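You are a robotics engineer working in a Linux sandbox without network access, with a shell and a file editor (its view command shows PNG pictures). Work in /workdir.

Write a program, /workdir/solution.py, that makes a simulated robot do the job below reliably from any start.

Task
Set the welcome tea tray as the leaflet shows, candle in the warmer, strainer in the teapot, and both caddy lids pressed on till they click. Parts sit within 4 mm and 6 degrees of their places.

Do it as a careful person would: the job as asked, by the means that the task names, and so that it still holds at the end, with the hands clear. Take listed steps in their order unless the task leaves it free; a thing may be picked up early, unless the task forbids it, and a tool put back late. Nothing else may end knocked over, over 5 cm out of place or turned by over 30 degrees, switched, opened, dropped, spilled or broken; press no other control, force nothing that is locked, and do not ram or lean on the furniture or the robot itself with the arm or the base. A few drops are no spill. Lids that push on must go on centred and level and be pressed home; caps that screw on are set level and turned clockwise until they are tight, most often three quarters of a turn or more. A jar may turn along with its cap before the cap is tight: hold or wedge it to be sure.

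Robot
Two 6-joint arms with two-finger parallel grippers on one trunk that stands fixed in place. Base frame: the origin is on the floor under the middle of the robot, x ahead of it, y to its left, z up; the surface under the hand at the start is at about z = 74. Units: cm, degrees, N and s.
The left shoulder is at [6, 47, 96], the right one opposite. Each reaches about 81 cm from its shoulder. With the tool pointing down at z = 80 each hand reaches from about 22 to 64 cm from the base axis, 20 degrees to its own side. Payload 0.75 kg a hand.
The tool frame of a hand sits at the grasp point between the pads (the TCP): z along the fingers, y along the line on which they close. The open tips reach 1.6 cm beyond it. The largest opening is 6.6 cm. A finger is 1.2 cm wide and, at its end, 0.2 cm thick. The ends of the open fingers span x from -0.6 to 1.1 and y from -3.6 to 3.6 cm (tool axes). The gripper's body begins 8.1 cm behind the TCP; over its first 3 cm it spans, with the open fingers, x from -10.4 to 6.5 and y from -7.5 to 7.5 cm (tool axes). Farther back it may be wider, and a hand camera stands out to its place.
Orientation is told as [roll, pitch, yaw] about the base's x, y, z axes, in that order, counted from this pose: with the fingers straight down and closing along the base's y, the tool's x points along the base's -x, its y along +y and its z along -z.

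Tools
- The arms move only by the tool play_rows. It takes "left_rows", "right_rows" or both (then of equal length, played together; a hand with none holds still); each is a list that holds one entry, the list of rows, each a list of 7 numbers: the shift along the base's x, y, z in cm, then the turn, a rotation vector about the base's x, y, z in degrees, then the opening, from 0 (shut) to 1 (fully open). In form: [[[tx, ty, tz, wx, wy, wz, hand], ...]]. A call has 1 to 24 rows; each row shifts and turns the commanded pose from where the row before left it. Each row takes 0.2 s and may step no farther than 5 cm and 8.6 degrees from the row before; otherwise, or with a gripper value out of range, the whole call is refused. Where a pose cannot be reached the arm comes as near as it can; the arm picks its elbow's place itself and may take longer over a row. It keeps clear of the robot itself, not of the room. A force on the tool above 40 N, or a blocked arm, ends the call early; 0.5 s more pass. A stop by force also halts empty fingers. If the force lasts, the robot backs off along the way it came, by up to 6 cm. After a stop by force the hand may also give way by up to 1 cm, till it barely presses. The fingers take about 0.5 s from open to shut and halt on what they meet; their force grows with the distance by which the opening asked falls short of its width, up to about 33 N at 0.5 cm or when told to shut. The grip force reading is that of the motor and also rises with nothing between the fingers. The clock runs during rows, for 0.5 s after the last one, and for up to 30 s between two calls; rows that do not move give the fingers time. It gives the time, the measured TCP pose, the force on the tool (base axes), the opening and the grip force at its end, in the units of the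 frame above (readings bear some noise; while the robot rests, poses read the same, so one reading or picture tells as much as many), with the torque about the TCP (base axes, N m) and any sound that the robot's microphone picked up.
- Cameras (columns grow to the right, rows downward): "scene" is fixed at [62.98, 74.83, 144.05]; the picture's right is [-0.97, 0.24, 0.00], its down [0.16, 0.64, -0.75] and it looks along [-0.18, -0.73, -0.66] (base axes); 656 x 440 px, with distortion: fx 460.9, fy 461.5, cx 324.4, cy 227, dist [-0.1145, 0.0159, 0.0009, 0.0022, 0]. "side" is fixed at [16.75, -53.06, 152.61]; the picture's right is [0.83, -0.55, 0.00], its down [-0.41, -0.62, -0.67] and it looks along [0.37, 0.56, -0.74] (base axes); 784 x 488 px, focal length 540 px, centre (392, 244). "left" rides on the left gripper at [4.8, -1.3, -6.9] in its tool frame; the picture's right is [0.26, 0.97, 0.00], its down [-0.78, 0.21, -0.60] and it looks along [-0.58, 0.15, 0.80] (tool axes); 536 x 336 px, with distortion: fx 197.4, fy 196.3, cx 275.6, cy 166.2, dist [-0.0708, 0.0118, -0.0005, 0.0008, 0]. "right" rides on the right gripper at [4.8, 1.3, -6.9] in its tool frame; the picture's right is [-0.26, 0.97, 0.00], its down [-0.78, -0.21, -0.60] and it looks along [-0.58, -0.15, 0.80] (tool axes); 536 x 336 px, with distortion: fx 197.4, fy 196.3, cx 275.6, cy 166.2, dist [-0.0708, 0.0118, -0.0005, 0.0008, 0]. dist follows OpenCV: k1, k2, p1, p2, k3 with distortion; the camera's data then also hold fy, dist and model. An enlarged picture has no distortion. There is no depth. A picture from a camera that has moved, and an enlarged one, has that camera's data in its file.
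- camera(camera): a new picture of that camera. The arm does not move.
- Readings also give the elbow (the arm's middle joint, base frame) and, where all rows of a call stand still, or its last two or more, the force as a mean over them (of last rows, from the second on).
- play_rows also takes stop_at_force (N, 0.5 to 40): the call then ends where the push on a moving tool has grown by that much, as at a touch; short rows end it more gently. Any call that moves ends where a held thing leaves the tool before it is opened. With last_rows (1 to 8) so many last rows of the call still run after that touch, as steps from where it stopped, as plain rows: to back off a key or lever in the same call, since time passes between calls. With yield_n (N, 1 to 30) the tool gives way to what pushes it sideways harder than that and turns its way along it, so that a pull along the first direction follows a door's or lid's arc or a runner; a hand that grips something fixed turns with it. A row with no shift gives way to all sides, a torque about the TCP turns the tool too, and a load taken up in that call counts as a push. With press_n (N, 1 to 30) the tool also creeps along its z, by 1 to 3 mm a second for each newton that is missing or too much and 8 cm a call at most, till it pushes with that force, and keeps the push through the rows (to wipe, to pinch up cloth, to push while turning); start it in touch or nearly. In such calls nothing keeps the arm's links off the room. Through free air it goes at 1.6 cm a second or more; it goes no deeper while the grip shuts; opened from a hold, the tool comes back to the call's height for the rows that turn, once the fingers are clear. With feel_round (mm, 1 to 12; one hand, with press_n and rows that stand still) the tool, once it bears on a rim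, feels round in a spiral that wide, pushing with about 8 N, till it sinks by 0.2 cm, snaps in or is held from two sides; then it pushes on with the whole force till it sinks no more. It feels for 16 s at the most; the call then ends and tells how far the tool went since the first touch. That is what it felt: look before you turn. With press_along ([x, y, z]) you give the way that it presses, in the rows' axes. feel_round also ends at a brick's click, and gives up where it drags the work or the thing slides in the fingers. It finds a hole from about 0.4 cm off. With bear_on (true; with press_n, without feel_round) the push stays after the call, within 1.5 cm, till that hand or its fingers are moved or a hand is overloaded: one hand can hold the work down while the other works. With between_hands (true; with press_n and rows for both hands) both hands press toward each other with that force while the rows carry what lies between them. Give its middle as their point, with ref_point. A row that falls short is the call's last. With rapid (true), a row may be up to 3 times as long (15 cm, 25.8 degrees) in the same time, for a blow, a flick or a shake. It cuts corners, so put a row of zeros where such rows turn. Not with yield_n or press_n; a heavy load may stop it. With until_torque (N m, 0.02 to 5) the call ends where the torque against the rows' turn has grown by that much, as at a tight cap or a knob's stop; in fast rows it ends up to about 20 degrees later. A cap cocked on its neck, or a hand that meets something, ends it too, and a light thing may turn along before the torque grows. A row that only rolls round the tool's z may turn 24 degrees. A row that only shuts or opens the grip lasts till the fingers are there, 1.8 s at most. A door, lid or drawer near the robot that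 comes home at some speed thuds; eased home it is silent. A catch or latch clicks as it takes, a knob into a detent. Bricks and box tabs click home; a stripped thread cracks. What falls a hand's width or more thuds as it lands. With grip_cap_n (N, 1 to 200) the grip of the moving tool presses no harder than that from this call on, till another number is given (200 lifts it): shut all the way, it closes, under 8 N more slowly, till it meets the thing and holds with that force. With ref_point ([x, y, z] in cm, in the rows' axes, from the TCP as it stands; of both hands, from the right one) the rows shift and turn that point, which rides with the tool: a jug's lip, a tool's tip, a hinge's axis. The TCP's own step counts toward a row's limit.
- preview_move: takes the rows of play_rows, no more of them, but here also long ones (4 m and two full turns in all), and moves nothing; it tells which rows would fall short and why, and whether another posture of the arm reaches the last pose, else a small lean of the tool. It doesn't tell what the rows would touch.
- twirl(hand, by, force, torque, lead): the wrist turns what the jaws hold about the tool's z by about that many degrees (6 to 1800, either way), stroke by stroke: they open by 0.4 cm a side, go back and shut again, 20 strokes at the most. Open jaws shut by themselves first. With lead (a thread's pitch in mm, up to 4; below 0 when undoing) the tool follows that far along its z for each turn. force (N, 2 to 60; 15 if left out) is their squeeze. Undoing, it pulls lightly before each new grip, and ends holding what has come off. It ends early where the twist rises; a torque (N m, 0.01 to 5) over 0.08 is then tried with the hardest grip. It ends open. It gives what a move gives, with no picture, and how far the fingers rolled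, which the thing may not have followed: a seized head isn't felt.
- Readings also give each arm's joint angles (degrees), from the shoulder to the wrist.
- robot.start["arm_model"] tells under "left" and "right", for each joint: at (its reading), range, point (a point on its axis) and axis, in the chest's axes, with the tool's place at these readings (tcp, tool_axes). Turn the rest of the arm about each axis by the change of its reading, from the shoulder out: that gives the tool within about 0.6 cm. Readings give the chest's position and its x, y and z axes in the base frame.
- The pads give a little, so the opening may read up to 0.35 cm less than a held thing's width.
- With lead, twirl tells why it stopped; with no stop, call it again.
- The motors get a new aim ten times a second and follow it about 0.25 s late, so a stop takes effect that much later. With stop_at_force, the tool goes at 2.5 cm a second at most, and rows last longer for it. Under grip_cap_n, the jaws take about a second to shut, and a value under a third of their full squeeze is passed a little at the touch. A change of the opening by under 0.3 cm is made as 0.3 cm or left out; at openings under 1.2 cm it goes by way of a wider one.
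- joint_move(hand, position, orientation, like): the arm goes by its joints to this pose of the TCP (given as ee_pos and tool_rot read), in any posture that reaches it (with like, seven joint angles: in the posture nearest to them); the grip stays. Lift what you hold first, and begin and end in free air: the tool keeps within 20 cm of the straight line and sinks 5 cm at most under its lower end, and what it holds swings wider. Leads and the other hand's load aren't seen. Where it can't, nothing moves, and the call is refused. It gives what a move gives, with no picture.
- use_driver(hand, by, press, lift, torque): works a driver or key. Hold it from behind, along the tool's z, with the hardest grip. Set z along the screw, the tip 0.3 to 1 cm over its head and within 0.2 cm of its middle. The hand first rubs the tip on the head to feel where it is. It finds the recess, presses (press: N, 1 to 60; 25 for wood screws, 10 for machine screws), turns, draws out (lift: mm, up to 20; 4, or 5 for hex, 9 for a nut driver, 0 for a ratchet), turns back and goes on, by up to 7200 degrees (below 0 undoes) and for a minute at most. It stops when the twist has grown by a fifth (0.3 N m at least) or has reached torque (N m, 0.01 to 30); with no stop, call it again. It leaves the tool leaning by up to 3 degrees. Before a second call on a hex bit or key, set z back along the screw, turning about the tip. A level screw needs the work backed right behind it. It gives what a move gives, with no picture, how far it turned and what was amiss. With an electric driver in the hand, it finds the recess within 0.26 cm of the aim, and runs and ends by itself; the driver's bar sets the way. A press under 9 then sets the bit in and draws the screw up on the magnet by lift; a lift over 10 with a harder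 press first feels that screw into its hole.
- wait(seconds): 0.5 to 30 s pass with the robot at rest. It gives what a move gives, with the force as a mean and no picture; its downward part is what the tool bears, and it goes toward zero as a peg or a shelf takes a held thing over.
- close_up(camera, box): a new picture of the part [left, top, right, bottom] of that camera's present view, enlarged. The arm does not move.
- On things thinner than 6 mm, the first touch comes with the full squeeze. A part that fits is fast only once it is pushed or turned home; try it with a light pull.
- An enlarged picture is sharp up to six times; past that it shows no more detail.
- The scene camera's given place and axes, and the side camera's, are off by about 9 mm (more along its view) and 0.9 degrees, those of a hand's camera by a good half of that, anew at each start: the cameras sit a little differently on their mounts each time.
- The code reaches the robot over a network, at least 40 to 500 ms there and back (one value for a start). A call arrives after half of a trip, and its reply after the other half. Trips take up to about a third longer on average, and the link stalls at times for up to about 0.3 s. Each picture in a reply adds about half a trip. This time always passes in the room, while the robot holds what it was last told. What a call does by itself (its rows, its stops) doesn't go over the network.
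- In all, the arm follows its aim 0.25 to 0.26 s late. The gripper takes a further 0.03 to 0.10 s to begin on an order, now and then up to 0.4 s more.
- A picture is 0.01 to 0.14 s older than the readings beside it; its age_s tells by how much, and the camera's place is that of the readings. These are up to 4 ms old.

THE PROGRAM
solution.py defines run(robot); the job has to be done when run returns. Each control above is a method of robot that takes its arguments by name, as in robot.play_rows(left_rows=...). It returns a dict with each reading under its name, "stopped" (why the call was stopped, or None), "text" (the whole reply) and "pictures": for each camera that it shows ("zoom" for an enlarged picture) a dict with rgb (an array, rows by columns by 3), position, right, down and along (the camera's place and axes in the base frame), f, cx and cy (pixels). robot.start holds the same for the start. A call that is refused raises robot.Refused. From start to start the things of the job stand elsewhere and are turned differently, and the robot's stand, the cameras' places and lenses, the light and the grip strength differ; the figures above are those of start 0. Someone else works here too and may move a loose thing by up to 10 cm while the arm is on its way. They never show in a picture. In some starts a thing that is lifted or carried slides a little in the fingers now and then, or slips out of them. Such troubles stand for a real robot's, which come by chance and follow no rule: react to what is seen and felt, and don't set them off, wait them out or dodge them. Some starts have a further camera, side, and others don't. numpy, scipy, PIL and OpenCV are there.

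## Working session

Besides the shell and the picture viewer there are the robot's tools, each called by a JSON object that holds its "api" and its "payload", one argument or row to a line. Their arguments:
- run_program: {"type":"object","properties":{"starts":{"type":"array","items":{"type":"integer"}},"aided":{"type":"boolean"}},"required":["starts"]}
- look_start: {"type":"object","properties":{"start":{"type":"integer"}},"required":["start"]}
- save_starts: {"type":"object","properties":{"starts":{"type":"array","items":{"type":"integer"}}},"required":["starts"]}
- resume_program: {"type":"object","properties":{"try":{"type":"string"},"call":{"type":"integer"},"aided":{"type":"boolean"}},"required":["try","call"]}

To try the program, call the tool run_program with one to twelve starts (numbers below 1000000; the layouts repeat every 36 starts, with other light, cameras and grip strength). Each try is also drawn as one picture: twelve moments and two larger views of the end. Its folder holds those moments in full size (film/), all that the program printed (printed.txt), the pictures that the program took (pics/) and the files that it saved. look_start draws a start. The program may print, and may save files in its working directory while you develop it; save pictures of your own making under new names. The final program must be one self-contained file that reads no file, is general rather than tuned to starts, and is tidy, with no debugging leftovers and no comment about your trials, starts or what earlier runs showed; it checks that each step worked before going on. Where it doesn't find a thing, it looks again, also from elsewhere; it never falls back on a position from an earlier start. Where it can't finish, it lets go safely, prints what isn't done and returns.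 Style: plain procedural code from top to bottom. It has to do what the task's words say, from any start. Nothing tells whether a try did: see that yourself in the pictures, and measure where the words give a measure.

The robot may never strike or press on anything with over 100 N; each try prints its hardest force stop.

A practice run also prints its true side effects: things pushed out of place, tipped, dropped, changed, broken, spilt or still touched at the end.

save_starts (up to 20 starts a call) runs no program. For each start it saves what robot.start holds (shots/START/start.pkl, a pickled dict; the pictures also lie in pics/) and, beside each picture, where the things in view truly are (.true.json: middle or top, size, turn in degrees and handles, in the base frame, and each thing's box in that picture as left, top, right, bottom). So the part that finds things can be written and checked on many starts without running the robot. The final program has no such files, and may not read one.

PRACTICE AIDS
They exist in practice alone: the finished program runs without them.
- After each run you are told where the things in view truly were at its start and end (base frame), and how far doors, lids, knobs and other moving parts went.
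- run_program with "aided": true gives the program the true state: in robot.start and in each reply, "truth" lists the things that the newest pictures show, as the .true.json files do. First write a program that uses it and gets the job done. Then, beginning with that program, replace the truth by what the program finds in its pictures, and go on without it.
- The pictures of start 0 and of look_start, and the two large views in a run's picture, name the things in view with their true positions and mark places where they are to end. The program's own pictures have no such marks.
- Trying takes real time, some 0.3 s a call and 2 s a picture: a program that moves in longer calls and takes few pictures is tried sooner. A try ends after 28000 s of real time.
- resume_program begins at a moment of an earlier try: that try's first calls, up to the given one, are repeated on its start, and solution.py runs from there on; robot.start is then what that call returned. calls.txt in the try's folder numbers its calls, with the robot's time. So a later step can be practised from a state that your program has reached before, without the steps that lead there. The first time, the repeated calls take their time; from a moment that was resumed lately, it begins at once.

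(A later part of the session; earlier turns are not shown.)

```bash
cd /workdir; cat src/g_plan.py
```

```text
# ------------------------------------------------------------------ planning grips and ways

# How a thing is taken: how far beside its axis (a wall is pinched), how far below its top the fingertips go, its
# width there, the opening on the way, the squeeze, and the hand's greatest tilt.
Grip = collections.namedtuple("Grip", "beside depth width opening squeeze tilt")
GRIPS = {"warmer": Grip(4.4, 1.6, 0.37, 2.6, 200, 36), "candle": Grip(0, 0.65, 3.78, 5.2, 15, 42),
         "ring": Grip(3.22, 0.7, 0.25, 2.2, 200, 36), "teapot": Grip(0, 0.55, 6.0, 6.6, 200, 42),
         "strainer": Grip(0, 0.57, 4.92, 6.2, 20, 48), "lid": Grip(0, 1.2, 1.6, 3.4, 25, 48),
         "caddy": Grip(0, 2.6, 4.38, 6.0, 20, 54), "cap": Grip(0, 1.15, 4.7, 6.2, 15, 54),
         "cup": Grip(0, 1.5, 5.75, 6.6, 20, 54), "milk": Grip(0, 1.1, 3.6, 5.0, 7, 54),
         "tray": Grip(0, 0.45, TRAY_RIM, 2.4, 200, 30)}
# Where a round thing can be held across its axis, whichever way that points: height over the foot, and width.
WAISTS = {"cup": [(2.8, 5.5), (4.1, 5.65)], "strainer": [(1.3, 4.8), (2.2, 4.8)],
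          "caddy": [(1.5, 4.38), (3.0, 4.38), (4.2, 4.38)], "milk": [(1.4, 3.4)], "candle": [(0.9, 3.78)],
          "cap": [(0.8, 4.7)], "lid": [(0.85, 5.4)]}
# How far the pads may go past the axis in such a hold, and what that costs.
OVERREACH = {0.5: 0.0, 0.0: 1.0, -0.7: 10.0, -1.3: 18.0}
# In the tool frame: the point of the pads that grips, and the corner of the shut fingertips that presses.
PAD, TIP = np.array([0.55, 0, 1.3]), np.array([0.8, 0, 1.6])
PUSHES = (10, 18, 25, 31, 37, 43)
TILTS, AZIMUTHS = np.arange(0, 55, 3.0), np.arange(0, 360, 10.0)
# The fingers open by this much at the least: to let go of a thing, and to get round it.
LET_GO, GET_ROUND = 0.5, 0.7
# A pose of the hand that costs more than this is a tight one.
TIGHT = 10.0
CLUTTER_HEIGHT = 9.0
# The robot's own stand reaches this far ahead and this high.
STAND = (21.0, 85.0)


@functools.cache
def grip_poses(kind):
    """The tool's poses in the thing's frame, by side, tilt and azimuth."""
    grip = GRIPS[kind]
    sides = (1, -1) if grip.beside else (0,)
    side, tilt, azimuth = np.meshgrid(sides, TILTS[TILTS <= grip.tilt], AZIMUTHS, indexing="ij")
    R = rot("z", azimuth) @ rot("y", -tilt) @ DOWN
    height = extent(kind)[1] - grip.depth + R[..., 2, :] @ (PAD - (FINGER[0, 2], 0, FINGER[0, 0]))
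    return pose(R, (side * grip.beside)[..., None] * R[..., 1] + height[..., None] * UP - R @ PAD)


def room(points, things, reach=5.0, fill=ROOFED):
    """How far points are from the table, the stand, the clutter (taller at the back) and these things."""
    ahead, high = points[..., 0], points[..., 2] - TABLE
    clutter = lookup(WORLD["clutter"], (points[..., 1::-1] - AREA[0, ::-1]) / 0.5)
    clutter = np.maximum(clutter, high - CLUTTER_HEIGHT - 2 * (ahead - 75).clip(0))
    stand = np.maximum(ahead - STAND[0], points[..., 2] - STAND[1])
    gaps = np.minimum(np.minimum(high, clutter), np.minimum(stand, reach))
    for thing in things:
        (x, y, z), (radius, height) = middle_of(thing), span_of(thing)
        near = (abs(points[..., 0] - x) < radius + reach) & (abs(points[..., 1] - y) < radius + reach)
        near &= points[..., 2] < z + height + reach
        if near.any():
            gap = distance(thing["kind"], apply(inverse(thing["pose"]), points[near]), fill)
            gaps[near] = np.minimum(gaps[near], gap)
    return gaps


def finger_points(width, step=0.25):
    """Points on the fingers' edges and faces, from the tips upward."""
    corners = finger_sections(np.r_[np.arange(1.6, -3.5, -step), -4.1, -4.7, -6, -7.2], width).swapaxes(0, 1)
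    return np.concatenate([corners, (corners + np.roll(corners, 1, 2)) / 2], 2).reshape(-1, 3)


def body_room(hand, tools, things):
    """How far hand and forearm stay from everything at these poses of the tool."""
    elbows = arm_poses(hand, joint_angles(hand, tools))[0]
    wrists = tools[:, :3, 3] - HAND * tools[:, :3, 2]
    forearms = wrists[:, None] + np.linspace(0.15, 1, 6)[:, None] * (elbows - wrists)[:, None]
    balls = np.concatenate([apply(tools, BALLS[:, :3]), forearms], 1)
    return (room(balls, things, 7.0, SOLID) - np.r_[BALLS[:, 3], [3.5] * 6]).min(1)


def posture_costs(hand, tools):
    """Low where the joints are well within their ranges and the arm is not stretched; infinite out of reach."""
    q = readings_for(hand, tools)
    spare = (UPPER_ARM + FOREARM) * (1 - np.cos(np.radians(q[..., 2] - BEND).clip(0) / 2))
    limits = np.minimum(q - LOWEST, HIGHEST - q)[..., [1, 3, 4, 5]].min(-1)
    costs = 1.2 / (spare + 0.1) + 3 / np.maximum(limits, 0.1) + (q[..., 3] / 70) ** 2 + (q[..., 5] / 170) ** 2
    return np.where((spare > 0.25) & (limits > 1) & (q[..., 2] < 135), costs, np.inf)


def hold_costs(hand, tools, width, lift, others, own=(), margin=-0.12):
    """What these poses of the tool cost, with the fingers so far open, and to be left straight upward."""
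    costs = (posture_costs(hand, tools) + posture_costs(hand, raised(tools, lift))) / 2
    able = np.isfinite(costs)
    if able.any():
        points = finger_points(width)
        fingers = (room(apply(tools[able], points), others, 1.5) + 0.15 * (points[:, 2] > 0.8)).min(1)
        gaps = np.minimum(fingers, body_room(hand, tools[able], others + list(own)) / 2 - 0.1)
        costs[able] += np.where(gaps > margin, 0.5 / np.maximum(gaps, 0.04) + 50 * (0.04 - gaps).clip(0), np.inf)
    return costs


def grip_costs(hand, thing, T, width, lift):
    """What each way of holding the thing costs, were it at the pose T and to be lifted straight from there."""
    tools, others = T @ grip_poses(thing["kind"]), standing(thing, *riders(thing))
    tilts = TILTS[:tools.shape[1], None] / GRIPS[thing["kind"]].tilt
    return hold_costs(hand, tools, width, lift, others, [dict(thing, pose=T)]) + tilts ** 2


def release_width(thing):
    return min((thing["rule"] if thing.get("held") else GRIPS[thing["kind"]]).width + LET_GO, OPEN)


def free_spots(thing, count=14):
    """Bare places on the table, clear of everything else, where the thing can be set down for a new grip."""
    points = grid(np.array([(WORLD["front"], -38), (72, 38)]), 1.5, TABLE + 1.0).reshape(-1, 3).astype(float)
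    flat = [dict(other, pose=raised(other["pose"], TABLE - other["pose"][2, 3])) for other in standing(thing)]
    flat.append({"kind": "tray", "pose": WORLD.get("tray goal", THINGS["tray"]["pose"])})
    gaps = np.min([distance(other["kind"], apply(inverse(other["pose"]), points), SOLID) for other in flat], 0)
    gaps = np.minimum(gaps, lookup(WORLD["clutter"], (points[:, 1::-1] - AREA[0, ::-1]) / 0.5))
    gaps = np.minimum(gaps, points[:, 0] - WORLD["front"] - 0.5) - span_of(thing)[0]
    reaches = np.array([np.linalg.norm(points[:, :2] - SHOULDER[hand][:2], axis=1) for hand in HANDS])
    spots = []
    for reach in (reaches.max(0), reaches[0], reaches[1]):
        worth = np.where(gaps > 0.3, np.minimum(gaps, 3.5) - np.maximum(reach - 50, 0) / 4, -np.inf)
        for _ in range(count // 3 + 1):
            if np.isfinite(worth.max()):
                best = points[np.argmax(worth)]
                worth[np.linalg.norm(points - best, axis=1) < 4] = -np.inf
                if not any(np.array_equal(best[:2], T[:2, 3]) for T in spots):
                    spots.append(upright(*best[:2]))
    return spots


def best_leg(kind, before, after):
    """The cheapest grip for both ends: its cost and its index at each end. Round things may turn on the way."""
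    if kind == "teapot":
        index = np.unravel_index(np.argmin(before + after), before.shape)
        return (before + after)[index], index, index
    sums = before.min(2) + after.min(2)
    index = np.unravel_index(np.argmin(sums), sums.shape)
    return sums[index], index + (before[index].argmin(),), index + (after[index].argmin(),)


def plan_leg(thing, place, rise, detour=False):
    """The next leg of a thing's way to its place: straight there, or to a free spot for a better grip."""
    kind, grip = thing["kind"], GRIPS[thing["kind"]]
    openings = (grip.opening, min(grip.width + GET_ROUND, OPEN))
    both = {hand: np.array([grip_costs(hand, thing, levelled(thing["pose"]), width, 2.0) + 4 * k
                            for k, width in enumerate(openings)]) for hand in HANDS}
    before = {hand: both[hand].min(0) for hand in HANDS}
    after = {hand: grip_costs(hand, thing, place, release_width(thing), rise + 0.5) for hand in HANDS}
    legs = [(*best_leg(kind, before[hand], after[hand] + (np.inf if detour else 0)), hand, place) for hand in HANDS]
    floor = min(before[hand].min() for hand in HANDS) + min(after[hand].min() for hand in HANDS)
    if detour or min(leg[0] for leg in legs) > floor + 5:
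        for spot in free_spots(thing):
            between = {hand: grip_costs(hand, thing, spot, grip.opening, 2.0) for hand in HANDS}
            for turn in range(len(AZIMUTHS)) if kind == "teapot" else (0,):
                turned = {hand: np.roll(between[hand], -turn, 2) for hand in HANDS}
                rest = min(best_leg(kind, turned[hand], after[hand])[0] for hand in HANDS) + 2.5
                for hand in HANDS:
                    cost, first, second = best_leg(kind, before[hand], turned[hand])
                    legs.append((cost + (min(rest, 40) if detour else rest), first, second, hand,
                                 spot @ pose(rot("z", AZIMUTHS[turn]))))
    cost, first, second, hand, end = min(legs, key=lambda leg: leg[0])
    return {"cost": cost, "hand": hand, "grip": grip_poses(kind)[first], "spot": None if end is place else end,
            "rule": grip._replace(opening=openings[both[hand][(slice(None), *first)].argmin()]), "from above": True}


@functools.cache
def holds_across(kind):
    """Every hold across a round thing's axis: the tool's poses by hold and azimuth, the widths, and the costs."""
    holds = []
    for (height, width), pitch, beyond in itertools.product(WAISTS[kind], range(-180, 180, 6), OVERREACH):
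        T = tool_pose(height * UP, 0, pitch) @ pose(p=(0, 0, beyond) - PAD)
        if distance(kind, apply(T, finger_points(width + 0.3))).min() > -0.05:
            holds.append((pose(rot("z", AZIMUTHS)) @ T, width, OVERREACH[beyond]))
    return [np.array(column) for column in zip(*holds)]


def costs_across(hand, thing, tools, opening):
    """What these poses of the tool cost in a hold across the thing's axis."""
    tilts = np.degrees(np.arccos(np.clip(-tools[..., 2, 2], -1, 1)))
    costs = (tilts / 45) ** 2 + (tools[..., 2, 1] / 0.3) ** 2 + np.where(tilts < 64, 0, np.inf)
    able = np.isfinite(costs)
    costs[able] += hold_costs(hand, tools[able], opening, 2.0, standing(thing))
    return costs


def plan_turn(thing):
    """The next leg for a thing that has fallen over or is hard to reach: to a free spot, upright or on its side."""
    kind, best = thing["kind"], {"cost": np.inf}
    if kind not in WAISTS or things_on(thing):
        return best
    grips, widths, extra = holds_across(kind)
    rule = GRIPS[kind]._replace(depth=2.5, opening=min(2 * extent(kind)[0] + 1.3, OPEN))
    tools = thing["pose"] @ grips
    before = {hand: 0.7 * costs_across(hand, thing, tools, rule.opening) + extra[:, None]
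              + 0.3 * costs_across(hand, thing, tools @ pose(p=(0, 0, -4)), rule.opening) for hand in HANDS}
    for spot in free_spots(thing, 3):
        # The teapot's lid cannot be turned all the way: it drops upright from a slant.
        ends = np.array([resting(kind, spot[:3, 3], lean, np.arange(0, 360, 20.0))
                         for lean in (35 if kind == "lid" else 0, LEANS[kind][0])])
        tools = ends[:, :, None, None] @ grips[:, ::len(AZIMUTHS) // 2]
        after = {hand: costs_across(hand, thing, tools, rule.opening).min(3) for hand in HANDS}
        rest = np.min([(after[hand][1] + after[hand][0].min(0) + extra).min(1) for hand in HANDS], 0) + 5
        for hand in HANDS:
            costs = before[hand].min(1) + after[hand] + np.array([np.zeros_like(rest), rest])[..., None]
            stage, yaw, hold = np.unravel_index(costs.argmin(), costs.shape)
            if costs.min() < best["cost"]:
                best = {"cost": costs.min(), "hand": hand, "grip": grips[hold, before[hand][hold].argmin()],
                        "spot": ends[stage, yaw], "rule": rule._replace(width=float(widths[hold])), "from above": False}
    return best


def plan_end(thing, places, rise, any_turn):
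    """Which of these places suits the grip on a held thing best, and turned which way. None if none does."""
    turns = pose(rot("z", np.arange(0, 360, 5.0) if any_turn else np.zeros(1)))
    ends = (np.reshape(places, (-1, 1, 4, 4)) @ turns).reshape(-1, 4, 4)
    tools = ends @ inverse(thing["grip"])
    level = abs(tools[:, 2, 1]) < abs(tools[:, 2, 1]).min(initial=1) + 0.06
    costs = hold_costs(thing["hand"], tools[level], release_width(thing), rise + 0.5, standing(*riders(thing)),
                       margin=-0.2)
    return ends[level][costs.argmin()] if np.isfinite(costs).any() else None


def hardest_place(T):
    """What it costs to get at the worst place in the leaflet's order, with the tray at the pose T."""
    filled, worst = [{"kind": "tray", "pose": T}], 0.0
    for step in STEPS:
        ends = [{"kind": KINDS[place], "pose": T @ seat_pose(place)} for place in step]
        for place, end in zip(step, ends):
            tools = end["pose"] @ grip_poses(end["kind"])[:, ::2 - (place == "candle")]
            worst = max(worst, min(hold_costs(hand, tools, release_width(end), SEATS[place][2] + 0.5, filled, [end]).min()
                                   for hand in HANDS))
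            if worst > 1.5 * TIGHT:
                return np.inf
        filled += ends
    return worst


def swept_by_tray(end):
    """Points on the tray's sides on its way to this pose."""
    start, corners = THINGS["tray"]["pose"], np.array([(1, 1), (-1, 1), (-1, -1), (1, -1), (1, 1)]) * TRAY_HALF
    sides = [along(np.r_[a, z], np.r_[b, z], 0.7) for a, b in zip(corners, corners[1:]) for z in (0.4, 1.2, TRAY_TOP)]
    return np.vstack([apply(nudged(start, difference(end, start) * share), np.vstack(sides)) for share in (0.3, 0.65, 1)])


def in_the_way(points, gap):
    """The loose things that come so near to these points."""
    return [thing for thing in standing() if thing["kind"] != "tray" and not thing["seat"]
            and distance(thing["kind"], apply(inverse(thing["pose"]), points)).min() < gap]


def plan_tray():
    """A pose close to the tray's first one from which all places can be filled in order. None if it is to stay."""
    T, home = THINGS["tray"]["pose"], WORLD["tray home"]
    best = (hardest_place(T), home if np.linalg.norm((T - home)[:3, 3]) > 4.8 else None)
    if best[0] < TIGHT:
        return None
    options = []
    for shift in [np.zeros(3)] + [rot("z", bearing) @ (far, 0, 0) for far in (2.2, 4.0) for bearing in range(90, 271, 30)]:
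        for turn in range(-24, 25, 8):
            end = nudged(home, np.r_[shift, 0, 0, turn])
            points, step = swept_by_tray(end), difference(end, T)
            effort, hindering = np.linalg.norm(step[:3]) + abs(step[5]) / 3, in_the_way(points, 0.8)
            free = room(points[points[:, 2] > TABLE + 2], []).min() > 0.5
            if effort > 1 and free and not any(thing.get("stuck") for thing in hindering):
                options.append((effort + 3 * len(hindering), end))
    for _, end in sorted(options, key=lambda option: option[0]):
        cost = hardest_place(end)
        if cost < 0.6 * TIGHT:
            return end
        best = (cost + 3, end) if cost + 3 < best[0] else best
    return best[1]


def plan_pinch(end):
    """The hand and the grip on the rim with which the tray slides to this pose with little twisting."""
    tray, (x, y) = THINGS["tray"], np.subtract(TRAY_HALF, TRAY_RIM / 2)
    places = np.array([upright(u, v, 0) for u in np.linspace(-12, 12, 7) for v in (-y, y)]
                      + [upright(u, v, 0, 90) for u in (-x, x) for v in np.linspace(-7.5, 7.5, 5)])
    grips = places[:, None, None] @ grip_poses("tray")[0, :, ::len(AZIMUTHS) // 2]
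    step = difference(inverse(tray["pose"]) @ end, np.eye(4))
    slide = unit(np.r_[step[:2], 12 * np.radians(step[5])])
    twists = abs(12 * slide[2] - np.cross(places[:, :3, 3], slide * (1, 1, 0))[:, 2])
    costs = np.array([sum(hold_costs(hand, T @ grips, GRIPS["tray"].opening, 2.0, standing(tray), [dict(tray, pose=T)])
                          for T in (tray["pose"], end)) + twists[:, None, None] / 3
                      + (TILTS[:grips.shape[1], None] / 20) ** 2 for hand in HANDS])
    best = np.unravel_index(costs.argmin(), costs.shape)
    note("pinch", HANDS[best[0]], places[best[1], :2, 3], "tilt", TILTS[best[2]], "cost %.1f" % costs[best], "twist %.1f" % twists[best[1]])  #D
    if not np.isfinite(costs[best]):
        raise Trouble("no hand gets at the tray")
    return HANDS[best[0]], grips[best[1:]]


def carried_points(hand):
    """Points on the fingers, and round what they hold, in the tool's frame."""
    points = [finger_points(max(ARMS[hand]["width"], ARMS[hand]["opening"] * OPEN), 1.2)]
    for thing in THINGS.values():
        if thing["held"] and thing["hand"] == hand:
            radius, height = extent(thing["kind"])
            rings = [(radius / 2, 0), (radius, 2.0 if thing["kind"] == "teapot" else 0), (radius, height)]
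            points += [apply(thing["grip"], circle(0, 0, z, r, 1.2)[0]) for r, z in rings]
    return np.vstack(points)


def clear_levels(hand, tools, ends):
    """How high each pose on these ways has to be raised to pass over everything; less is asked near the ends."""
    points, things = carried_points(hand), standing()
    to_end = np.min([np.linalg.norm((tools - true_tool(hand, q))[..., :2, 3], axis=-1) for q in ends], 0)
    margin = np.minimum(1.0 + 0.3 * to_end, 2.2) if held_thing() else 2.4
    lift, step = np.full(tools.shape[:-2], 31.5), 16.0
    for _ in range(6):
        T = true_tool(hand, with_bent_elbow(hand, raised(tools, lift - step), ends)).reshape(-1, 4, 4)
        gaps = np.minimum(room(apply(T, points), things, 2.5).min(1), body_room(hand, T, things))
        lift, step = lift - step * (gaps.reshape(lift.shape) > margin), step / 2
    return np.where(lift > 0, tools[..., 2, 3] + lift, 0)


def way_over(hand, goal):
    """Up, across and down to the goal. What is held goes round tall things if it can, so as to stay low."""
    ends, start = [ARMS[hand]["q"], within_reach(hand, goal)], true_tool(hand)
    count = int((abs(ends[1] - ends[0]) * (1, 1, 0.6, 0.3, 0.4, 0.2)).max() / 1.5) + 4
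    tools = true_tool(hand, np.linspace(*ends, count))[None]
    if held_thing():
        low = raised(tools, min(start[2, 3], goal[2, 3]) - tools[..., 2, 3])
        bulges = np.outer([0, 0.15, -0.15, 0.3, -0.3, 0.45, -0.45], np.sin(np.linspace(0, np.pi, count)))
        tools = np.concatenate([tools, shifted(low, bulges[..., None] * np.cross(UP, (goal - start)[:3, 3]))])
    levels = clear_levels(hand, tools, ends)
    levels[:, [0, -1]] = np.maximum(levels[:, [0, -1]], (start[2, 3], goal[2, 3]))
    apart = abs(np.subtract.outer(np.arange(count), np.arange(count)))
    slack = np.where(np.isin(np.arange(count), (0, count - 1)), 0, 2)
    levels = (levels[:, None] - (apart - slack).clip(0) * (1.3 if held_thing() else 0.8)).max(2)
    tools = raised(tools, (levels - tools[..., 2, 3]).clip(0))
    ways = with_bent_elbow(hand, tools, ends)
    places = true_tool(hand, ways)[..., :3, 3]
    heights = places[:, 1:, 2] - min(start[2, 3], goal[2, 3]) + 3
    costs = (np.linalg.norm(np.diff(places, axis=1), axis=2) * heights).sum(1)
    over_table = places[..., 0].min(1) > min(places[0, :, 0].min() - 0.5, WORLD["front"] + 4)
    good = over_table & (abs(np.diff(ways, axis=1)).max((1, 2)) < 16)
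    best = np.where(good | (np.arange(len(ways)) == 0), costs, np.inf).argmin()
    up, down = (with_bent_elbow(hand, raised(T, np.linspace(0, lift, int(abs(lift) / 1.5) + 2)), ends)
                for T, lift in ((start, tools[best, 0, 2, 3] - start[2, 3]), (goal, tools[best, -1, 2, 3] - goal[2, 3])))
    return [*up[1:], *ways[best, 1:-1], *down[::-1]]
```

```bash
cd /workdir; cat src/j_hands.py
```

```text
# ------------------------------------------------------------------ taking, setting down and pressing

def grasp(robot, thing, hand, grip, rule, from_above=True):
    """Shuts the fingers on a thing, coming from above or along the fingers. Gives the thing's pose in the tool."""
    back = UP if from_above else -(thing["pose"] @ grip)[:3, 2]
    open_on_the_way(robot, hand, rule.opening)
    T = levelled(thing["pose"]) if from_above else thing["pose"]
    travel(robot, hand, shifted(T @ grip, (rule.depth + 2.5) * back))
    locate(robot, hand, thing)
    aside = min((rule.opening - rule.width) / 2.8, 0.22)
    steer(robot, hand, shifted(thing["pose"] @ grip, (rule.depth + 0.5) * back), PAD, 0.7 * aside, 0.35, 3)
    steer(robot, hand, thing["pose"] @ grip, PAD, 0.25, 0.25, 2)
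    locate(robot, hand, thing)
    miss = steer(robot, hand, thing["pose"] @ grip, PAD, 0.22, 0.17, 3)
    if np.linalg.norm(miss) > 0.6:
        raise Trouble(f"the hand does not get at the {thing['name']}")
    held = inverse(true_tool(hand)) @ thing["pose"]
    SOUNDS.clear()
    set_fingers(robot, hand, 0, rule.squeeze)
    note("   grip miss", miss, "width", ARMS[hand]["width"])  #D
    if not max(rule.width - 0.65, 0.06) < ARMS[hand]["width"] < rule.width + (0.4 if from_above else 0.6):
        set_fingers(robot, hand, rule.opening)
        thing["lost"] = True
        raise Trouble(f"the grip on the {thing['name']} failed")
    # The fingers centre the thing between them as they shut.
    held[1, 3] = inverse(grip)[1, 3] + (held[1, :3] - inverse(grip)[1, :3]) @ -apply(grip, PAD)
    return held


def take_hold(robot, leg):
    thing, hand = leg["thing"], leg["hand"]
    held = grasp(robot, thing, hand, leg["grip"], leg["rule"], leg["from above"])
    width = ARMS[hand]["width"]
    rule = leg["rule"]._replace(width=max(width, leg["rule"].width))
    thing.update(grip=held, held=True, hand=hand, rule=rule, width=width, seat=None, centred=False,
                 origin=thing["pose"][:3, 3], goal=leg["place"], spot=leg["spot"], stalls=0)
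    for rider in riders(thing):
        rider["lost"] = True


def take(robot, leg):
    """Takes a thing and lifts it clear of its seat."""
    seat = leg["thing"]["seat"]
    take_hold(robot, leg)
    rise_by(robot, leg["hand"], (SEATS[seat][2] if seat else 0.0) + 2.0, 0.4)


def slide_tray(robot, end, hand, grip):
    """Pinches the tray's rim and slides the tray over the table to this pose."""
    tray, arm = THINGS["tray"], ARMS[hand]
    held = grasp(robot, tray, hand, grip, GRIPS["tray"])
    tray["lost"] = True
    way = straight_way(hand, true_tool(hand), end @ inverse(held))
    move(robot, hand, way, 0.25, free=False)
    for _ in range(2):
        aim_through(robot, hand, [np.minimum(arm["aim"] + 0.8 * (way[-1] - arm["q"]).clip(-2, 2), HIGHEST)], 0.25)
    aim_through(robot, hand, [arm["q"] - arm["sag"]], 0.5)
    T = true_tool(hand) @ held
    note("   slid", difference(T, tray["pose"]), "of", difference(end, tray["pose"]))  #D
    tray["pose"] = upright(*T[:2, 3], yaw=heading(T[:, 0]))
    set_fingers(robot, hand, GRIPS["tray"].opening)
    rise_by(robot, hand, 3.0)


def destination(thing):
    """Where the held thing goes: the name of its place, or None for a spot on the table, and its pose there."""
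    goal, any_turn = thing["goal"], thing["kind"] != "teapot"
    if thing["spot"] is not None and thing["stalls"] < 2:
        end = plan_end(thing, [thing["spot"]], 0.0, any_turn)
        if end is not None:
            return None, end
    elif thing["spot"] is None and thing["stalls"] < 3:
        end = plan_end(thing, [place_of(goal)], SEATS[goal][2], any_turn)
        if end is not None:
            return goal, end
    spots = free_spots(thing)
    lying = [resting(thing["kind"], spot[:3, 3], lean, np.arange(0, 360, 20.0))
             for lean in LEANS.get(thing["kind"], ())[:1] for spot in spots]
    for ends in (spots, lying):
        end = plan_end(thing, ends, 0.0, True) if ends else None
        if end is not None:
            return None, end
    raise Trouble(f"there is no room for the {thing['name']}")


def lower(robot, thing, end, rise, aside):
    """Brings the foot of the held thing over its end, and lowers it till it is down or bears on the rim."""
    hand, foot = thing["hand"], thing["grip"][:3, 3]
    end = nudged(end, np.r_[aside, 0, 0, 0, 0])
    goal = end @ inverse(thing["grip"])
    for _ in range(4):
        miss = difference(true_tool(hand) @ thing["grip"], end)
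        aligned = np.hypot(*miss[:2]) < (0.08 if rise else 0.3) and np.linalg.norm(miss[3:]) < 2.4
        if miss[2] < rise - 0.3 or aligned and miss[2] < rise + 1.0:
            break
        move(robot, hand, way_to(hand, raised(goal, rise + 0.45), foot), 0.5)
    for height in ([rise - 0.9] if rise > 1 else []) + [-0.15, -0.45]:
        move(robot, hand, way_to(hand, raised(goal, height), foot), 0.3, free=False)
        left = apply(true_tool(hand), foot) - end[:3, 3]
        note("   lower from", miss[:3], "to %.2f" % height, "left", left)  #D
        if left[2] < 0.15 or rise and left[2] > rise - 0.15:
            break


def is_down(thing, end, rise):
    """Whether the whole foot of the held thing is below the rim or, where there is none, on the table."""
    step, highest = difference(thing["pose"], end), foot_height(thing, thing["pose"], end)
    note("   down?", step[:3], "highest %.2f" % highest, "lean %.1f" % lean(thing["pose"]))  #D
    return step[2] < 0.35 and highest < rise - 0.1 and np.hypot(*step[:2]) < 0.4 if rise else step[2] < 0.9


def has_turned(thing, grip):
    """Whether the held thing has swung in the fingers, so that the hand needs room elsewhere."""
    return lean(inverse(grip) @ thing["grip"]) > 7


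def let_go(robot, thing, place):
    """Opens the fingers, rises, and looks at the thing. Unless it plainly stands as it should, it counts as lost."""
    hand, tool, rule = thing["hand"], true_tool(thing["hand"]), thing["rule"]
    T, others = tool @ thing["grip"], standing(*riders(thing))
    widths = [width for width in np.linspace(rule.opening, release_width(thing), 5)
              if room(apply(tool, finger_points(width)), others).min() > 0.15]
    set_fingers(robot, hand, max(widths + [release_width(thing)]))
    thing.update(pose=T, held=False, lost=True, seat=place)
    note("   sprang", apply(inverse(tool) @ true_tool(hand), PAD) - PAD, len(widths))  #D
    if abs(apply(inverse(tool) @ true_tool(hand), PAD)[1]) > 0.2:
        steer(robot, hand, tool, PAD, 0.2, 0.5, 2)
    move(robot, hand, straight_way(hand, true_tool(hand), raised(tool, rule.depth + 2.5)), 0.5)
    view = look(robot, hand)
    rest = pose(levelled(T)[:3, :3], place_of(place)[:3, 3]) if place else at_rest(thing)
    share, level = try_pose([view], thing, rest, doubt_of(thing, 0.1 if place else 0.3, 0.05, 0.4), 300)
    other, askew = try_pose([view], thing, T, doubt_of(thing, 0.3, 0.3, 5), 1500)
    note("   let go level %.2f" % share, (level - rest)[:3, 3], "askew %.2f" % other, (askew - rest)[:3, 3], "lean %.1f" % lean(askew), "turn %.1f" % (difference(level, place_of(place))[5] if place == "teapot" else 0))  #D
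    T = level if share > other - 0.12 else askew
    if max(share, other) > 0.4 and (not place or sits_right(thing, T, place)):
        enter(thing, T, T is level)
        observe(view)
    note("   seat", thing["seat"], "lost", thing["lost"])  #D


def set_down(robot, thing):
    """Carries the held thing to its destination and sets it down. It stays in the hand if that needs a new plan."""
    hand, planned = thing["hand"], thing["grip"]
    place, end = destination(thing)
    rise, turn = (SEATS[place][2], inverse(place_of(place)) @ end) if place else (0.0, None)
    note("  set down", thing["name"], place, end[:3, 3], "lean %.0f" % lean(end))  #D
    travel(robot, hand, raised(end, rise + 2.0) @ inverse(thing["grip"]), 0.8)
    look_in_hand(robot, thing)
    if place and THINGS["tray"]["lost"] or has_turned(thing, planned):
        return
    if place:
        end = place_of(place) @ turn
        steer(robot, hand, raised(end, rise + 0.8) @ inverse(thing["grip"]), thing["grip"][:3, 3], 0.2, 0.3, 1)
        look_in_hand(robot, thing)
    # A foot that bears on a rim slides away from the shoulder, so it is aimed a little short.
    inward = unit((SHOULDER[hand] - end[:3, 3])[:2])
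    for attempt in range(3):
        if has_turned(thing, planned):
            break
        end = place_of(place) @ turn if place else end
        aside = 0.04 * inward + 0.1 * thing["stalls"] ** 0.5 * rot("z", 120 * attempt + 60 * thing["stalls"])[:2, :2] @ inward
        lower(robot, thing, end, rise, aside)
        look_in_hand(robot, thing)
        if is_down(thing, place_of(place) if place else end, rise):
            let_go(robot, thing, place)
            return
        rise_by(robot, hand, max(end[2, 3] + rise + 0.6 - thing["pose"][2, 3], 0.4))
    thing["stalls"] += 1


def shift_in_seat(robot, leg, step):
    """Takes the weight of a seated thing and shifts it by a small level step, within the play of its seat."""
    thing, hand = leg["thing"], leg["hand"]
    take_hold(robot, leg)
    foot = thing["grip"][:3, 3]
    goal = shifted(true_tool(hand), thing["origin"] + step + 0.2 * UP - apply(true_tool(hand), foot))
    miss = steer(robot, hand, goal, foot, 0.08, 0.15, 4)
    note("   shift", step, "miss", miss)  #D
    let_go(robot, thing, leg["place"])


def heard_click():
    return any(word in sound for sound in SOUNDS for word in ("snap", "click"))


def press_home(robot, cap):
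    """Presses on the middle of a caddy's lid with the shut fingertips, harder and harder, till it clicks."""
    R = grip_poses("cap")[..., :3, :3]
    tools = pose(R, apply(cap["pose"], UP * extent("cap")[1]) - R @ TIP)
    costs = np.array([hold_costs(hand, tools, 0.0, 2.5, standing(cap, THINGS[SEATS[cap["seat"]][0]]))
                      + (TILTS[:, None] / 25) ** 2 + ARMS[hand]["parked"]
                      + 3 * (readings_for(hand, tools)[..., 1] - HIGHEST[1] + 7).clip(0) for hand in HANDS])
    best = np.unravel_index(costs.argmin(), costs.shape)
    hand, turned = HANDS[best[0]], R[best[1:]]
    if not np.isfinite(costs[best]):
        raise Trouble(f"no hand gets at the {cap['name']}")
    note("press", cap["name"], hand, "tilt", TILTS[best[2]], "cost %.1f" % costs[best])  #D
    travel(robot, hand, raised(tools[best[1:]], 2.5))
    locate(robot, hand, cap)
    set_fingers(robot, hand, 0, 10)
    goal = pose(turned, apply(cap["pose"], UP * extent("cap")[1]) - turned @ TIP)
    steer(robot, hand, raised(goal, 0.5), TIP, 0.2, 0.3, 3)
    move(robot, hand, way_to(hand, raised(goal, -0.25), TIP), 0.3, free=False)
    aim, q = ARMS[hand]["aim"], ARMS[hand]["q"]
    for force in PUSHES:
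        aim_through(robot, hand, [np.minimum(aim + push_offsets(hand, q, TIP, force), HIGHEST)], 0.3)
        drift = apply(true_tool(hand), TIP) - apply(goal, TIP)
        note("   push", force, DEV["last"][hand + "_contact_force"], "drift", drift, "dq", ARMS[hand]["q"] - q, SOUNDS)  #D
        if heard_click() or np.hypot(*drift[:2]) > 1.1:
            break
    aim_through(robot, hand, [aim], 0.5)
    rise_by(robot, hand, 3.0)


def recover(robot):
    """After trouble: notes whether a held thing is gone, and lifts the hands off the work."""
    take_readings(robot.wait(seconds=0.5))
    thing = held_thing()
    if thing:
        hand = thing["hand"]
        thing["stalls"] += 1
        if ARMS[hand]["width"] < max(thing["width"] - 0.8, 0.06):
            T = true_tool(hand) @ thing["grip"]
            # The arm stops late, so the thing lies some way back.
            back = (thing["origin"] - T[:3, 3])[:2]
            place = T[:2, 3] + unit(back) * min(np.linalg.norm(back), 9.0)
            thing.update(pose=upright(*place, yaw=heading(T[:, 0])), held=False, lost=True, dropped=True)
            ARMS[hand]["opening"] = thing["rule"].opening / OPEN
    for hand in HANDS:
        if room(apply(true_tool(hand), carried_points(hand)), standing()).min() < 1.5:
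            rise_by(robot, hand, 4.0)
```

```bash
cd /workdir; cat src/e_world.py src/f_find.py
```

```text
# ------------------------------------------------------------------ what is known about the table
# One Kalman filter holds both arms' errors and the poses of all things, so each picture of a hand's camera
# calibrates the arm and locates the things at once. A held thing is kept apart, as its pose in the tool.

KINDS = {"tray": "tray", "warmer": "warmer", "candle": "candle", "ring": "ring", "teapot": "teapot",
         "strainer": "strainer", "lid": "lid", "green": "caddy", "red": "caddy", "cap 1": "cap", "cap 2": "cap",
         "cup 1": "cup", "cup 2": "cup", "milk 1": "milk", "milk 2": "milk"}
SLOTS = {"left": slice(0, 12), "right": slice(12, 24)}
SLOTS.update({name: slice(24 + 6 * k, 30 + 6 * k) for k, name in enumerate(KINDS)})
OFFSETS = np.array([1.2, 1.2, 2.0, 2.5, 3.0, 3.0])
SLACK = np.array([0.14, 0.14, 0.12, 0.3, 0.3, 0.3])
THINGS, WORLD = {}, {}


def spread(sideways, upward, tilt, turn):
    return np.diag(np.square([sideways, sideways, upward, tilt, tilt, turn]))


def forget(name, doubt):
    WORLD["doubt"][SLOTS[name]] = 0
    WORLD["doubt"][:, SLOTS[name]] = 0
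    WORLD["doubt"][SLOTS[name], SLOTS[name]] = doubt


def loosen(thing, sideways, upward=0.0, tilt=0.0, turn=0.0):
    slot = SLOTS[thing["name"]]
    WORLD["doubt"][slot, slot] += spread(sideways, upward, tilt, turn if thing["kind"] in ("tray", "teapot") else 0)


def put_on_map(name, T, sideways=0.3, upward=0.01, tilt=0.05, beside=None):
    """Enters a thing with so much doubt; beside another thing, on top of the doubt about where that one is."""
    thing = THINGS.setdefault(name, dict(name=name, kind=KINDS[name], seat=None, clicked=False, centred=False))
    thing.update(pose=T, lost=False, held=False, askew=tilt > 1)
    forget(name, np.zeros((6, 6)))
    if beside not in (None, name):
        own, other = (slice(SLOTS[each].start, SLOTS[each].start + 2) for each in (name, beside))
        WORLD["doubt"][own] = WORLD["doubt"][other]
        WORLD["doubt"][:, own] = WORLD["doubt"][:, other]
    turn = 15 * sideways if name in ("tray", "teapot") or fallen(T) else 0.01
    WORLD["doubt"][SLOTS[name], SLOTS[name]] += spread(sideways, upward, tilt, turn)
    return thing


def held_thing():
    return next((thing for thing in THINGS.values() if thing["held"]), None)


def standing(*but):
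    return [thing for thing in THINGS.values() if not thing["held"] and not any(thing is other for other in but)]


def seated_in(place):
    return next((thing for thing in THINGS.values() if thing["seat"] == place), None)


def things_on(thing):
    return [other for other in THINGS.values() if other["seat"] and SEATS[other["seat"]][0] == thing["name"]]


def riders(thing):
    """What stays in or on a thing while it is carried: the candle, or a lid that has clicked."""
    return [other for other in things_on(thing) if other["kind"] == "candle" or other["clicked"]]


def seat_pose(place):
    """The pose in the tray's frame that the leaflet gives to this place."""
    support, height, _ = SEATS[place]
    return upright(*RECESSES[place][:2], height, HANDLE_TURN) if support == "tray" else raised(seat_pose(support), height)


def place_of(place):
    """The pose that a thing has in this place, on its support as that stands or, if it is to move, will stand."""
    support, height, _ = SEATS[place]
    stays = support == "tray" or seated_in(support) or (seated_in(place) or place == "candle") and support in THINGS
    under = levelled(THINGS[support]["pose"]) if stays else place_of(support)
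    x, y = RECESSES[place][:2] if place in RECESSES else (0, 0)
    return upright(*apply(under, np.array([x, y, height])), heading(THINGS["tray"]["pose"][:, 0]) + HANDLE_TURN)


def camera_pose(view, errors=None):
    return true_tool(view["hand"], view["q"], errors) @ ARMS[view["hand"]]["mount"]


def take_view(robot, hand):
    view = make_view(robot.camera(camera=hand)["pictures"][hand])
    view.update(hand=hand, tool=ARMS[hand]["read"])
    return view


def prepare(view):
    arm = ARMS[view["hand"]]
    view["q"] = joint_angles(view["hand"], view["read"] @ inverse(arm["read mount"]))
    view["pose"] = camera_pose(view)
    draw_fingers(view, arm["mount"], arm["width"])
    return view


def calibrate_mount(hand, views):
    """Finds where the camera sits, as read and in truth, from pictures in which the open fingers stay put."""
    mounts = np.median([inverse(view["tool"]) @ view["read"] for view in views], 0)
    read = pose(Rotation.from_matrix(mounts[:3, :3]).as_matrix(), mounts[:3, 3])
    view = {key: views[0][key] for key in ("rgb", "f", "scale", "centre", "dist")}
    view.update(pose=read, log=np.median([each["log"] for each in views], 0),
                fingers=np.full_like(views[0]["fingers"], FAR))
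    fingers, doubt = [{"name": "fingers", "kind": "fingers", "pose": np.eye(4)}], spread(0.35, 0.45, 0.35, 0.35)
    search(view, view, fingers, fingers, doubt, 2000)
    fit_edges(view, fingers, fingers, [view], [read], doubt, (3, 2, 2))
    ARMS[hand].update({"read mount": read, "mount": view["pose"]})


def agreement(found):
    """The share of all edge points that were found."""
    return sum(share * count for share, count in found.values()) / (sum(count for _, count in found.values()) + 10)


def observe(view, tries=500):
    """Takes one view into the filter. Gives each shown thing's share of edges found, and their number."""
    arm, slot = ARMS[view["hand"]], SLOTS[view["hand"]]
    way = difference(view["read"], arm.get("last look", np.eye(4)))
    keep = 0.97 * np.exp(-np.linalg.norm(way[:3]) / 12 - np.linalg.norm(way[3:]) / 40)
    S, slack = WORLD["doubt"], slice(slot.start + 6, slot.stop)
    arm["last look"] = view["read"]
    arm["errors"][6:] *= keep
    S[slack] *= keep
    S[:, slack] *= keep
    S[slack, slack] += np.diag((1 - keep ** 2) * SLACK ** 2)
    view["pose"] = camera_pose(view)
    eye = view["pose"][:3, 3]
    near = [thing for thing in standing() if np.linalg.norm(thing["pose"][:3, 3] - eye) < 55]
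    for thing in THINGS.values():
        if thing["held"]:
            thing["pose"] = true_tool(view["hand"], view["q"]) @ thing["grip"]
    blocking = [thing for thing in THINGS.values() if not thing["lost"]]
    shown = [thing for thing in near if not thing["lost"] and len(outline(view, thing, [], 8.0)[0]) > 3]
    if not shown:
        return {}
    H = np.zeros((6 + 6 * len(shown), len(S)))
    H[:6, slot] = np.array([difference(camera_pose(view, arm["errors"] + 0.01 * e), view["pose"]) * 100
                            for e in np.eye(12)]).T
    for k, thing in enumerate(shown):
        loosen(thing, 0.012, 0.004, 0.02, 0.03)
        H[6 + 6 * k:12 + 6 * k, SLOTS[thing["name"]]] = np.eye(6)
    loose, before = [view] + shown, H @ S @ H.T
    expected = [item["pose"] for item in loose]
    search(view, view, shown, blocking, before[:6, :6] + spread(0.1, 0.1, 0.1, 0.1), tries)
    after, found = fit_edges(view, shown, blocking, loose, expected, before)
    step = np.concatenate([difference(item["pose"], T) for item, T in zip(loose, expected)])
    if agreement(found) < 0.4:
        for item, T in zip(loose, expected):
            item["pose"] = T
        return found
    gain = np.linalg.solve(before, H @ S).T
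    for hand in HANDS:
        ARMS[hand]["errors"] += gain[SLOTS[hand]] @ step
    for thing in standing(*shown):
        thing["pose"] = nudged(thing["pose"], gain[SLOTS[thing["name"]]] @ step)
    S -= gain @ (before - after) @ gain.T
    S[:] = (S + S.T) / 2
    return found


def refit(views, thing, doubt, tries=0):
    """Fits one thing to views whose poses are taken as known. Gives the share of its edges that were found."""
    things, found = [other for other in THINGS.values() if not other["lost"]], {}
    for k, view in enumerate(views):
        expected = thing["pose"]
        if tries and not found:
            search(view, thing, [thing], things, doubt, tries)
        doubt, shares = fit_edges(view, [thing], things, [thing], [expected], doubt)
        doubt = doubt + spread(0.15, 0.05, 0.1, 0.1)
        found.update({k: share for share in shares.values()})
    return agreement(found)


# ------------------------------------------------------------------ finding things afresh

AREA = np.array([(22.0, -60.0), (88.0, 52.0)])
# The circles (radius, height) by which a kind of thing is spotted.
CIRCLES = {"warmer": [(4.59, 4.2), (4.24, 4.2)], "teapot": [(3.0, 7.4), (2.56, 7.4)],
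           "ring": [(4.6, 0.9), (1.98, 0.9)], "cup": [(2.89, 5.1), (2.59, 5.1)], "strainer": [(3.0, 4.2), (2.19, 5.1)],
           "caddy": [(1.99, 6.0)], "lid": [(2.7, 0.9)], "cap": [(2.3, 1.6)], "milk": [(1.82, 2.5)],
           "candle": [(1.89, 1.6)]}
# Where on a thing to take its colour (radius, height), and that colour beside the table's, in logarithms:
# red less green, blue less green, brightness.
COLOURS = {"warmer": ([(1, 0.4), (3, 0.8), (4.59, 2), (4.22, 3)], (-0.16, -0.01, -0.1)),
           "teapot": ([(4.66, 4.75), (4.15, 5.82), (2.8, 7.4)], (-0.17, 0.0, 0.1)),
           "ring": ([(2.5, 0.87), (4, 0.87)], (-0.04, 0.09, 0.1)),
           "cup": ([(2.75, 5.2), (2.78, 3.5), (2.55, 4.4)], (-0.03, 0.05, 0.25)),
           "strainer": ([(2.35, 2), (2.3, 5), (2.75, 4.18), (2.19, 4)], (-0.03, 0.09, 0.1)),
           "green": ([(2.19, 0.7), (2.19, 4.1)], (-0.4, -0.26, -0.9)),
           "red": ([(2.19, 0.7), (2.19, 4.1)], (0.7, 0.0, -0.9)),
           "lid": ([(1.7, 1.31), (2.3, 1.13)], (-0.17, 0.01, 0.25)),
           "cap": ([(0.8, 1.6), (1.7, 1.6)], (0.17, -0.62, -0.2)),
           "milk": ([(1.2, 2.5), (1.5, 2.5)], (-0.4, 0.5, -0.15)),
           "candle": ([(0.8, 1.6), (1.4, 1.6)], (-0.02, 0.04, 0.55))}


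def grid(area, cell, height):
    x, y = np.meshgrid(np.arange(area[0, 0], area[1, 0], cell), np.arange(area[0, 1], area[1, 1], cell), indexing="ij")
    return np.stack([x, y, np.full_like(x, height)], -1).astype(np.float32)


def colours_at(view, points):
    """Colours beside the table's, and which of the points are in sight."""
    pixels = project(view, points)
    r, g, b = np.moveaxis(np.log(lookup(view["rgb"], pixels) + np.float32(8)), -1, 0)
    colours = np.stack([r - g, b - g, (r + g + b) / 3], -1) - ARMS[view["hand"]].get("table", 0)
    return colours, in_sight(view, points, pixels)


def learn_table_colour(hand, views):
    ARMS[hand]["table"] = 0
    samples = [colours_at(view, grid(np.array([(30, -42), (72, 42)]), 1.0, TABLE)) for view in views]
    ARMS[hand]["table"] = np.median(np.vstack([colours[seen] for colours, seen in samples]), 0)


@functools.cache
def tray_templates():
    x, y = np.mgrid[-19:19.1:0.8, -19:19.1:0.8] - 0.1
    templates = []
    for yaw in range(0, 360, 6):
        u, v = np.moveaxis(np.stack([x, y], -1) @ rot("z", yaw)[:2, :2], -1, 0)
        out = np.maximum(abs(u) - TRAY_HALF[0], abs(v) - TRAY_HALF[1])
        floor = np.any([np.hypot(u - a, v - b) < r for name, (a, b, r) in RECESSES.items() if KINDS[name] != "caddy"], 0)
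        wood, cork = (out < 0) - 1.5 * ((out > 0) & (out < 2.5)), (out < 0) * (floor - 0.25)
        templates.append((yaw, np.dstack([wood, 2 * cork]).astype(np.float32) / float((out < 0).sum())))
    return templates


def spot_tray(view):
    """The likeliest pose of the tray in this view, by its brown wood and the cork in its recesses, and a score."""
    points = grid(AREA + [(-19, -19), (19, 19)], 0.8, TABLE + TRAY_DECK)
    colours, seen = colours_at(view, points)
    wood = np.clip(colours[..., 0] / 0.07 - 0.8, 0, 1) * seen
    cork = wood * np.clip(colours[..., 2] / 0.2 + 1.6, 0, 1)
    image, best = np.dstack([wood - 0.4 * seen, cork]).astype(np.float32), (-1, None)
    for yaw, template in tray_templates():
        _, score, _, (j, i) = cv2.minMaxLoc(cv2.matchTemplate(image, template, cv2.TM_CCORR))
        if score > best[0]:
            best = score, upright(*points[i + 24, j + 24, :2], yaw=yaw)
    return best


def edge_field(views, points):
    """Edge directions in a level plane as doubled angles, summed over the views, and how many views see each point."""
    field, count = np.zeros(points.shape[:2] + (2,), np.float32), np.zeros(points.shape[:2], np.float32)
    for view in views:
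        pixels = project(view, points)
        steep = unit(view["pose"][:3, 3].astype(np.float32) - points)[..., 2]
        seen = cv2.erode(in_sight(view, points, pixels).astype(np.float32), np.ones((3, 3))) * steep ** 2
        image = cv2.GaussianBlur(lookup(view["log"], pixels), (0, 0), 0.6)
        gx, gy = cv2.Sobel(image, -1, 0, 1) / 8, cv2.Sobel(image, -1, 1, 0) / 8
        xx, yy, xy = (np.einsum("ijk,ijk->ij", a, b) for a, b in ((gx, gx), (gy, gy), (gx, gy)))
        field += np.dstack([xx - yy, 2 * xy]) * (seen / (xx + yy + 0.035 ** 2))[..., None]
        count += seen
    return field, count


def circle_spots(views, kinds, area, floor, cell=0.22):
    """For each kind the places, best first, where the views show its circles."""
    fields, spots = {}, {}
    for kind in kinds:
        score = 0
        for radius, height in CIRCLES[kind]:
            points = grid(area, cell, floor + height)
            if height not in fields:
                fields[height] = edge_field(views, points)
            field, count = fields[height]
            x, y = np.mgrid[-25:26, -25:26] * cell
            band, angle = np.exp(-0.5 * ((np.hypot(x, y) - radius) / 0.12) ** 2), 2 * np.arctan2(y, x)
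            band /= band.sum()
            match = sum(cv2.filter2D(field[..., k], -1, band * wave(angle)) for k, wave in enumerate((np.cos, np.sin)))
            score = score + match / (cv2.filter2D(count, -1, band) + 0.25) / len(CIRCLES[kind])
        peaks = np.argwhere((score == cv2.dilate(score, np.ones((9, 9)))) & (score > 0.15))
        peaks = sorted(peaks, key=lambda peak: -score[tuple(peak)])[:14]
        spots[kind] = [(float(score[tuple(peak)]), points[tuple(peak)][:2]) for peak in peaks]
    return spots


def colour_match(views, thing):
    """From 1 where the thing's place has its colour down to 0."""
    probes, colour = COLOURS.get(thing["name"]) or COLOURS[thing["kind"]]
    points = np.vstack([circle(0, 0, z, r, 0.5)[0] for r, z in probes])
    points, taken = apply(thing["pose"], points), []
    for view in views:
        colours, seen = colours_at(view, points)
        if seen.any():
            taken.append(colours[seen][~hidden(points[seen], view["pose"][:3, 3], [thing])])
    if sum(map(len, taken)) < 5:
        return 0.0
    miss = np.vstack(taken) - colour
    tolerance = 0.045 + 0.3 * np.hypot(*colour[:2])
    return float(np.exp(-0.5 * ((miss[:, :2] ** 2).sum(1) / tolerance ** 2 + (miss[:, 2] / 0.5) ** 2)).mean())


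def teapot_turn(views, T):
    """T turned so that handle and spout lie where the views show green and their edges."""
    middles = np.vstack([along(np.array(a), np.array(b), 0.3) for tube in TUBES for a, b in zip(tube, tube[1:])])
    middles = middles[abs(middles[:, 0]) > 5.2]
    turns = T @ pose(rot("z", np.arange(0, 360, 2.0)))
    points, score = apply(turns, np.c_[middles[:, 0], np.zeros(len(middles)), middles[:, 1]]), 0
    for view in views:
        colours, seen = colours_at(view, points)
        green = np.exp(-0.5 * ((colours[..., :2] - COLOURS["teapot"][1][:2]) ** 2).sum(-1) / 0.07 ** 2)
        score = score + np.where(seen, green, 0.4).mean(1)
    return turns[np.argmax(score)]


def overlaps(thing, others):
    own = section(thing["kind"])[:, 0].max()
    for other in others:
        if other["kind"] == "tray":
            local = apply(inverse(other["pose"]), thing["pose"][:3, 3])
            if local[2] < 0.3 and (abs(local[:2]) < np.add(TRAY_HALF, own - 0.8)).all():
                return True
        elif np.hypot(*(middle_of(thing) - middle_of(other))[:2]) < own + section(other["kind"])[:, 0].max() - 0.9:
            return True
    return False


def spot_things(views, names, area=AREA, floor=TABLE):
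    """Looks for these things standing on a level. Gives the poses of those that the views show."""
    spots, guesses = circle_spots(views, {KINDS[name] for name in names}, area, floor), []
    others = [thing for thing in standing() if thing["name"] not in names and not thing["lost"]]
    for name in names:
        for score, (x, y) in spots[KINDS[name]]:
            guess = {"name": name, "kind": KINDS[name], "pose": upright(x, y, floor)}
            if not overlaps(guess, others):
                guesses.append((score * colour_match(views, guess) ** 0.5, guess))
    chosen = {}
    for score, guess in sorted(guesses, key=lambda pair: -pair[0]):
        if score > 0.17 and guess["name"] not in chosen and not overlaps(guess, chosen.values()):
            chosen[guess["name"]] = dict(guess, score=score)
    if "teapot" in chosen:
        chosen["teapot"]["pose"] = teapot_turn(views, chosen["teapot"]["pose"])
    return chosen


def spot_fallen(views, thing, area, cell=7.0):
    """Poses, best first, at which the views show the outline of this thing on its side or on its head."""
    kind, others = thing["kind"], [other for other in standing(thing) if not other["lost"]]
    tray, shifts = THINGS["tray"]["pose"], grid(np.array([(-1, -1), (1, 1)]) * cell / 2, 0.5, 0).reshape(-1, 3)
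    found = []
    for floor in (TABLE, TABLE + TRAY_DECK):
        for place in grid(area + cell / 2, cell, floor).reshape(-1, 3):
            on_tray = (abs(apply(inverse(tray), place + shifts)[:, :2]) < TRAY_HALF).all(1)
            able = (on_tray == (floor > TABLE)) & (place[0] + shifts[:, 0] > WORLD["front"])
            free = shifts[able & (room(place + shifts + 2 * UP, others, 2.0, SOLID) > 1.0)]
            points = place + free[::4] + 2 * UP
            sights = [(in_sight(view, points, project(view, points)) & ~hidden(points, view["pose"][:3, 3], others)).sum()
                      / np.linalg.norm(view["pose"][:3, 3] - place) for view in views if len(points)]
            seen = [views[k] for k in np.argsort(sights)[-3:] if sights[k] > 0]
            for lean in LEANS[kind] if seen else ():
                for yaw in range(0, 360, 15) if lean < 180 else (0,):
                    guess = {"kind": kind, "pose": resting(kind, place, lean, yaw)}
                    scores = sum(outline_scores(view, guess, free) - 0.3 for view in seen) / (len(seen) + 0.5)
                    found.append((scores.max(), dict(guess, pose=shifted(guess["pose"], free[scores.argmax()]))))
    chosen = []
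    for _, guess in sorted(found, key=lambda pair: -pair[0])[:60]:
        if all(np.linalg.norm((guess["pose"] - other["pose"])[:3, 2:] * (3, 1)) > 2 for other in chosen):
            chosen.append(guess)
    return chosen[:6]


def map_clutter(views):
    """Marks where something other than the job's things stands: no view shows bare table there."""
    points = grid(AREA, 0.5, TABLE)
    bare, seen_by = np.zeros(points.shape[:2]), np.zeros(points.shape[:2])
    for view in views:
        colours, seen = colours_at(view, points)
        seen &= unit(view["pose"][:3, 3] - points)[..., 2] > 0.5
        bare += seen & (np.hypot(colours[..., 0], colours[..., 1]) < 0.06) & (abs(colours[..., 2] + 0.2) < 0.5)
        seen_by += seen
    taken = bare < 0.12 * seen_by + 0.5
    front = np.argmax((~taken).mean(1) > 0.4)
    for thing in standing():
        local = apply(inverse(thing["pose"]), points)
        taken &= np.min([distance(thing["kind"], local + UP * z) for z in np.arange(0.3, 8)], 0) > 1.3
        taken &= np.hypot(local[..., 0], local[..., 1]) > (5 if thing["kind"] == "teapot" else 0)
        taken &= np.hypot(local[..., 0], local[..., 1]) > extent(thing["kind"])[0] * (thing["kind"] not in ("tray", "teapot"))
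    taken[:front + 3] = False
    taken = cv2.morphologyEx(taken.astype(np.uint8), cv2.MORPH_OPEN, np.ones((2, 2), np.uint8))
    taken = cv2.morphologyEx(taken, cv2.MORPH_CLOSE, np.ones((5, 5), np.uint8))
    WORLD.update(clutter=cv2.distanceTransform(1 - taken, cv2.DIST_L2, 5) * 0.5 - 0.5, front=float(points[front, 0, 0]))
```

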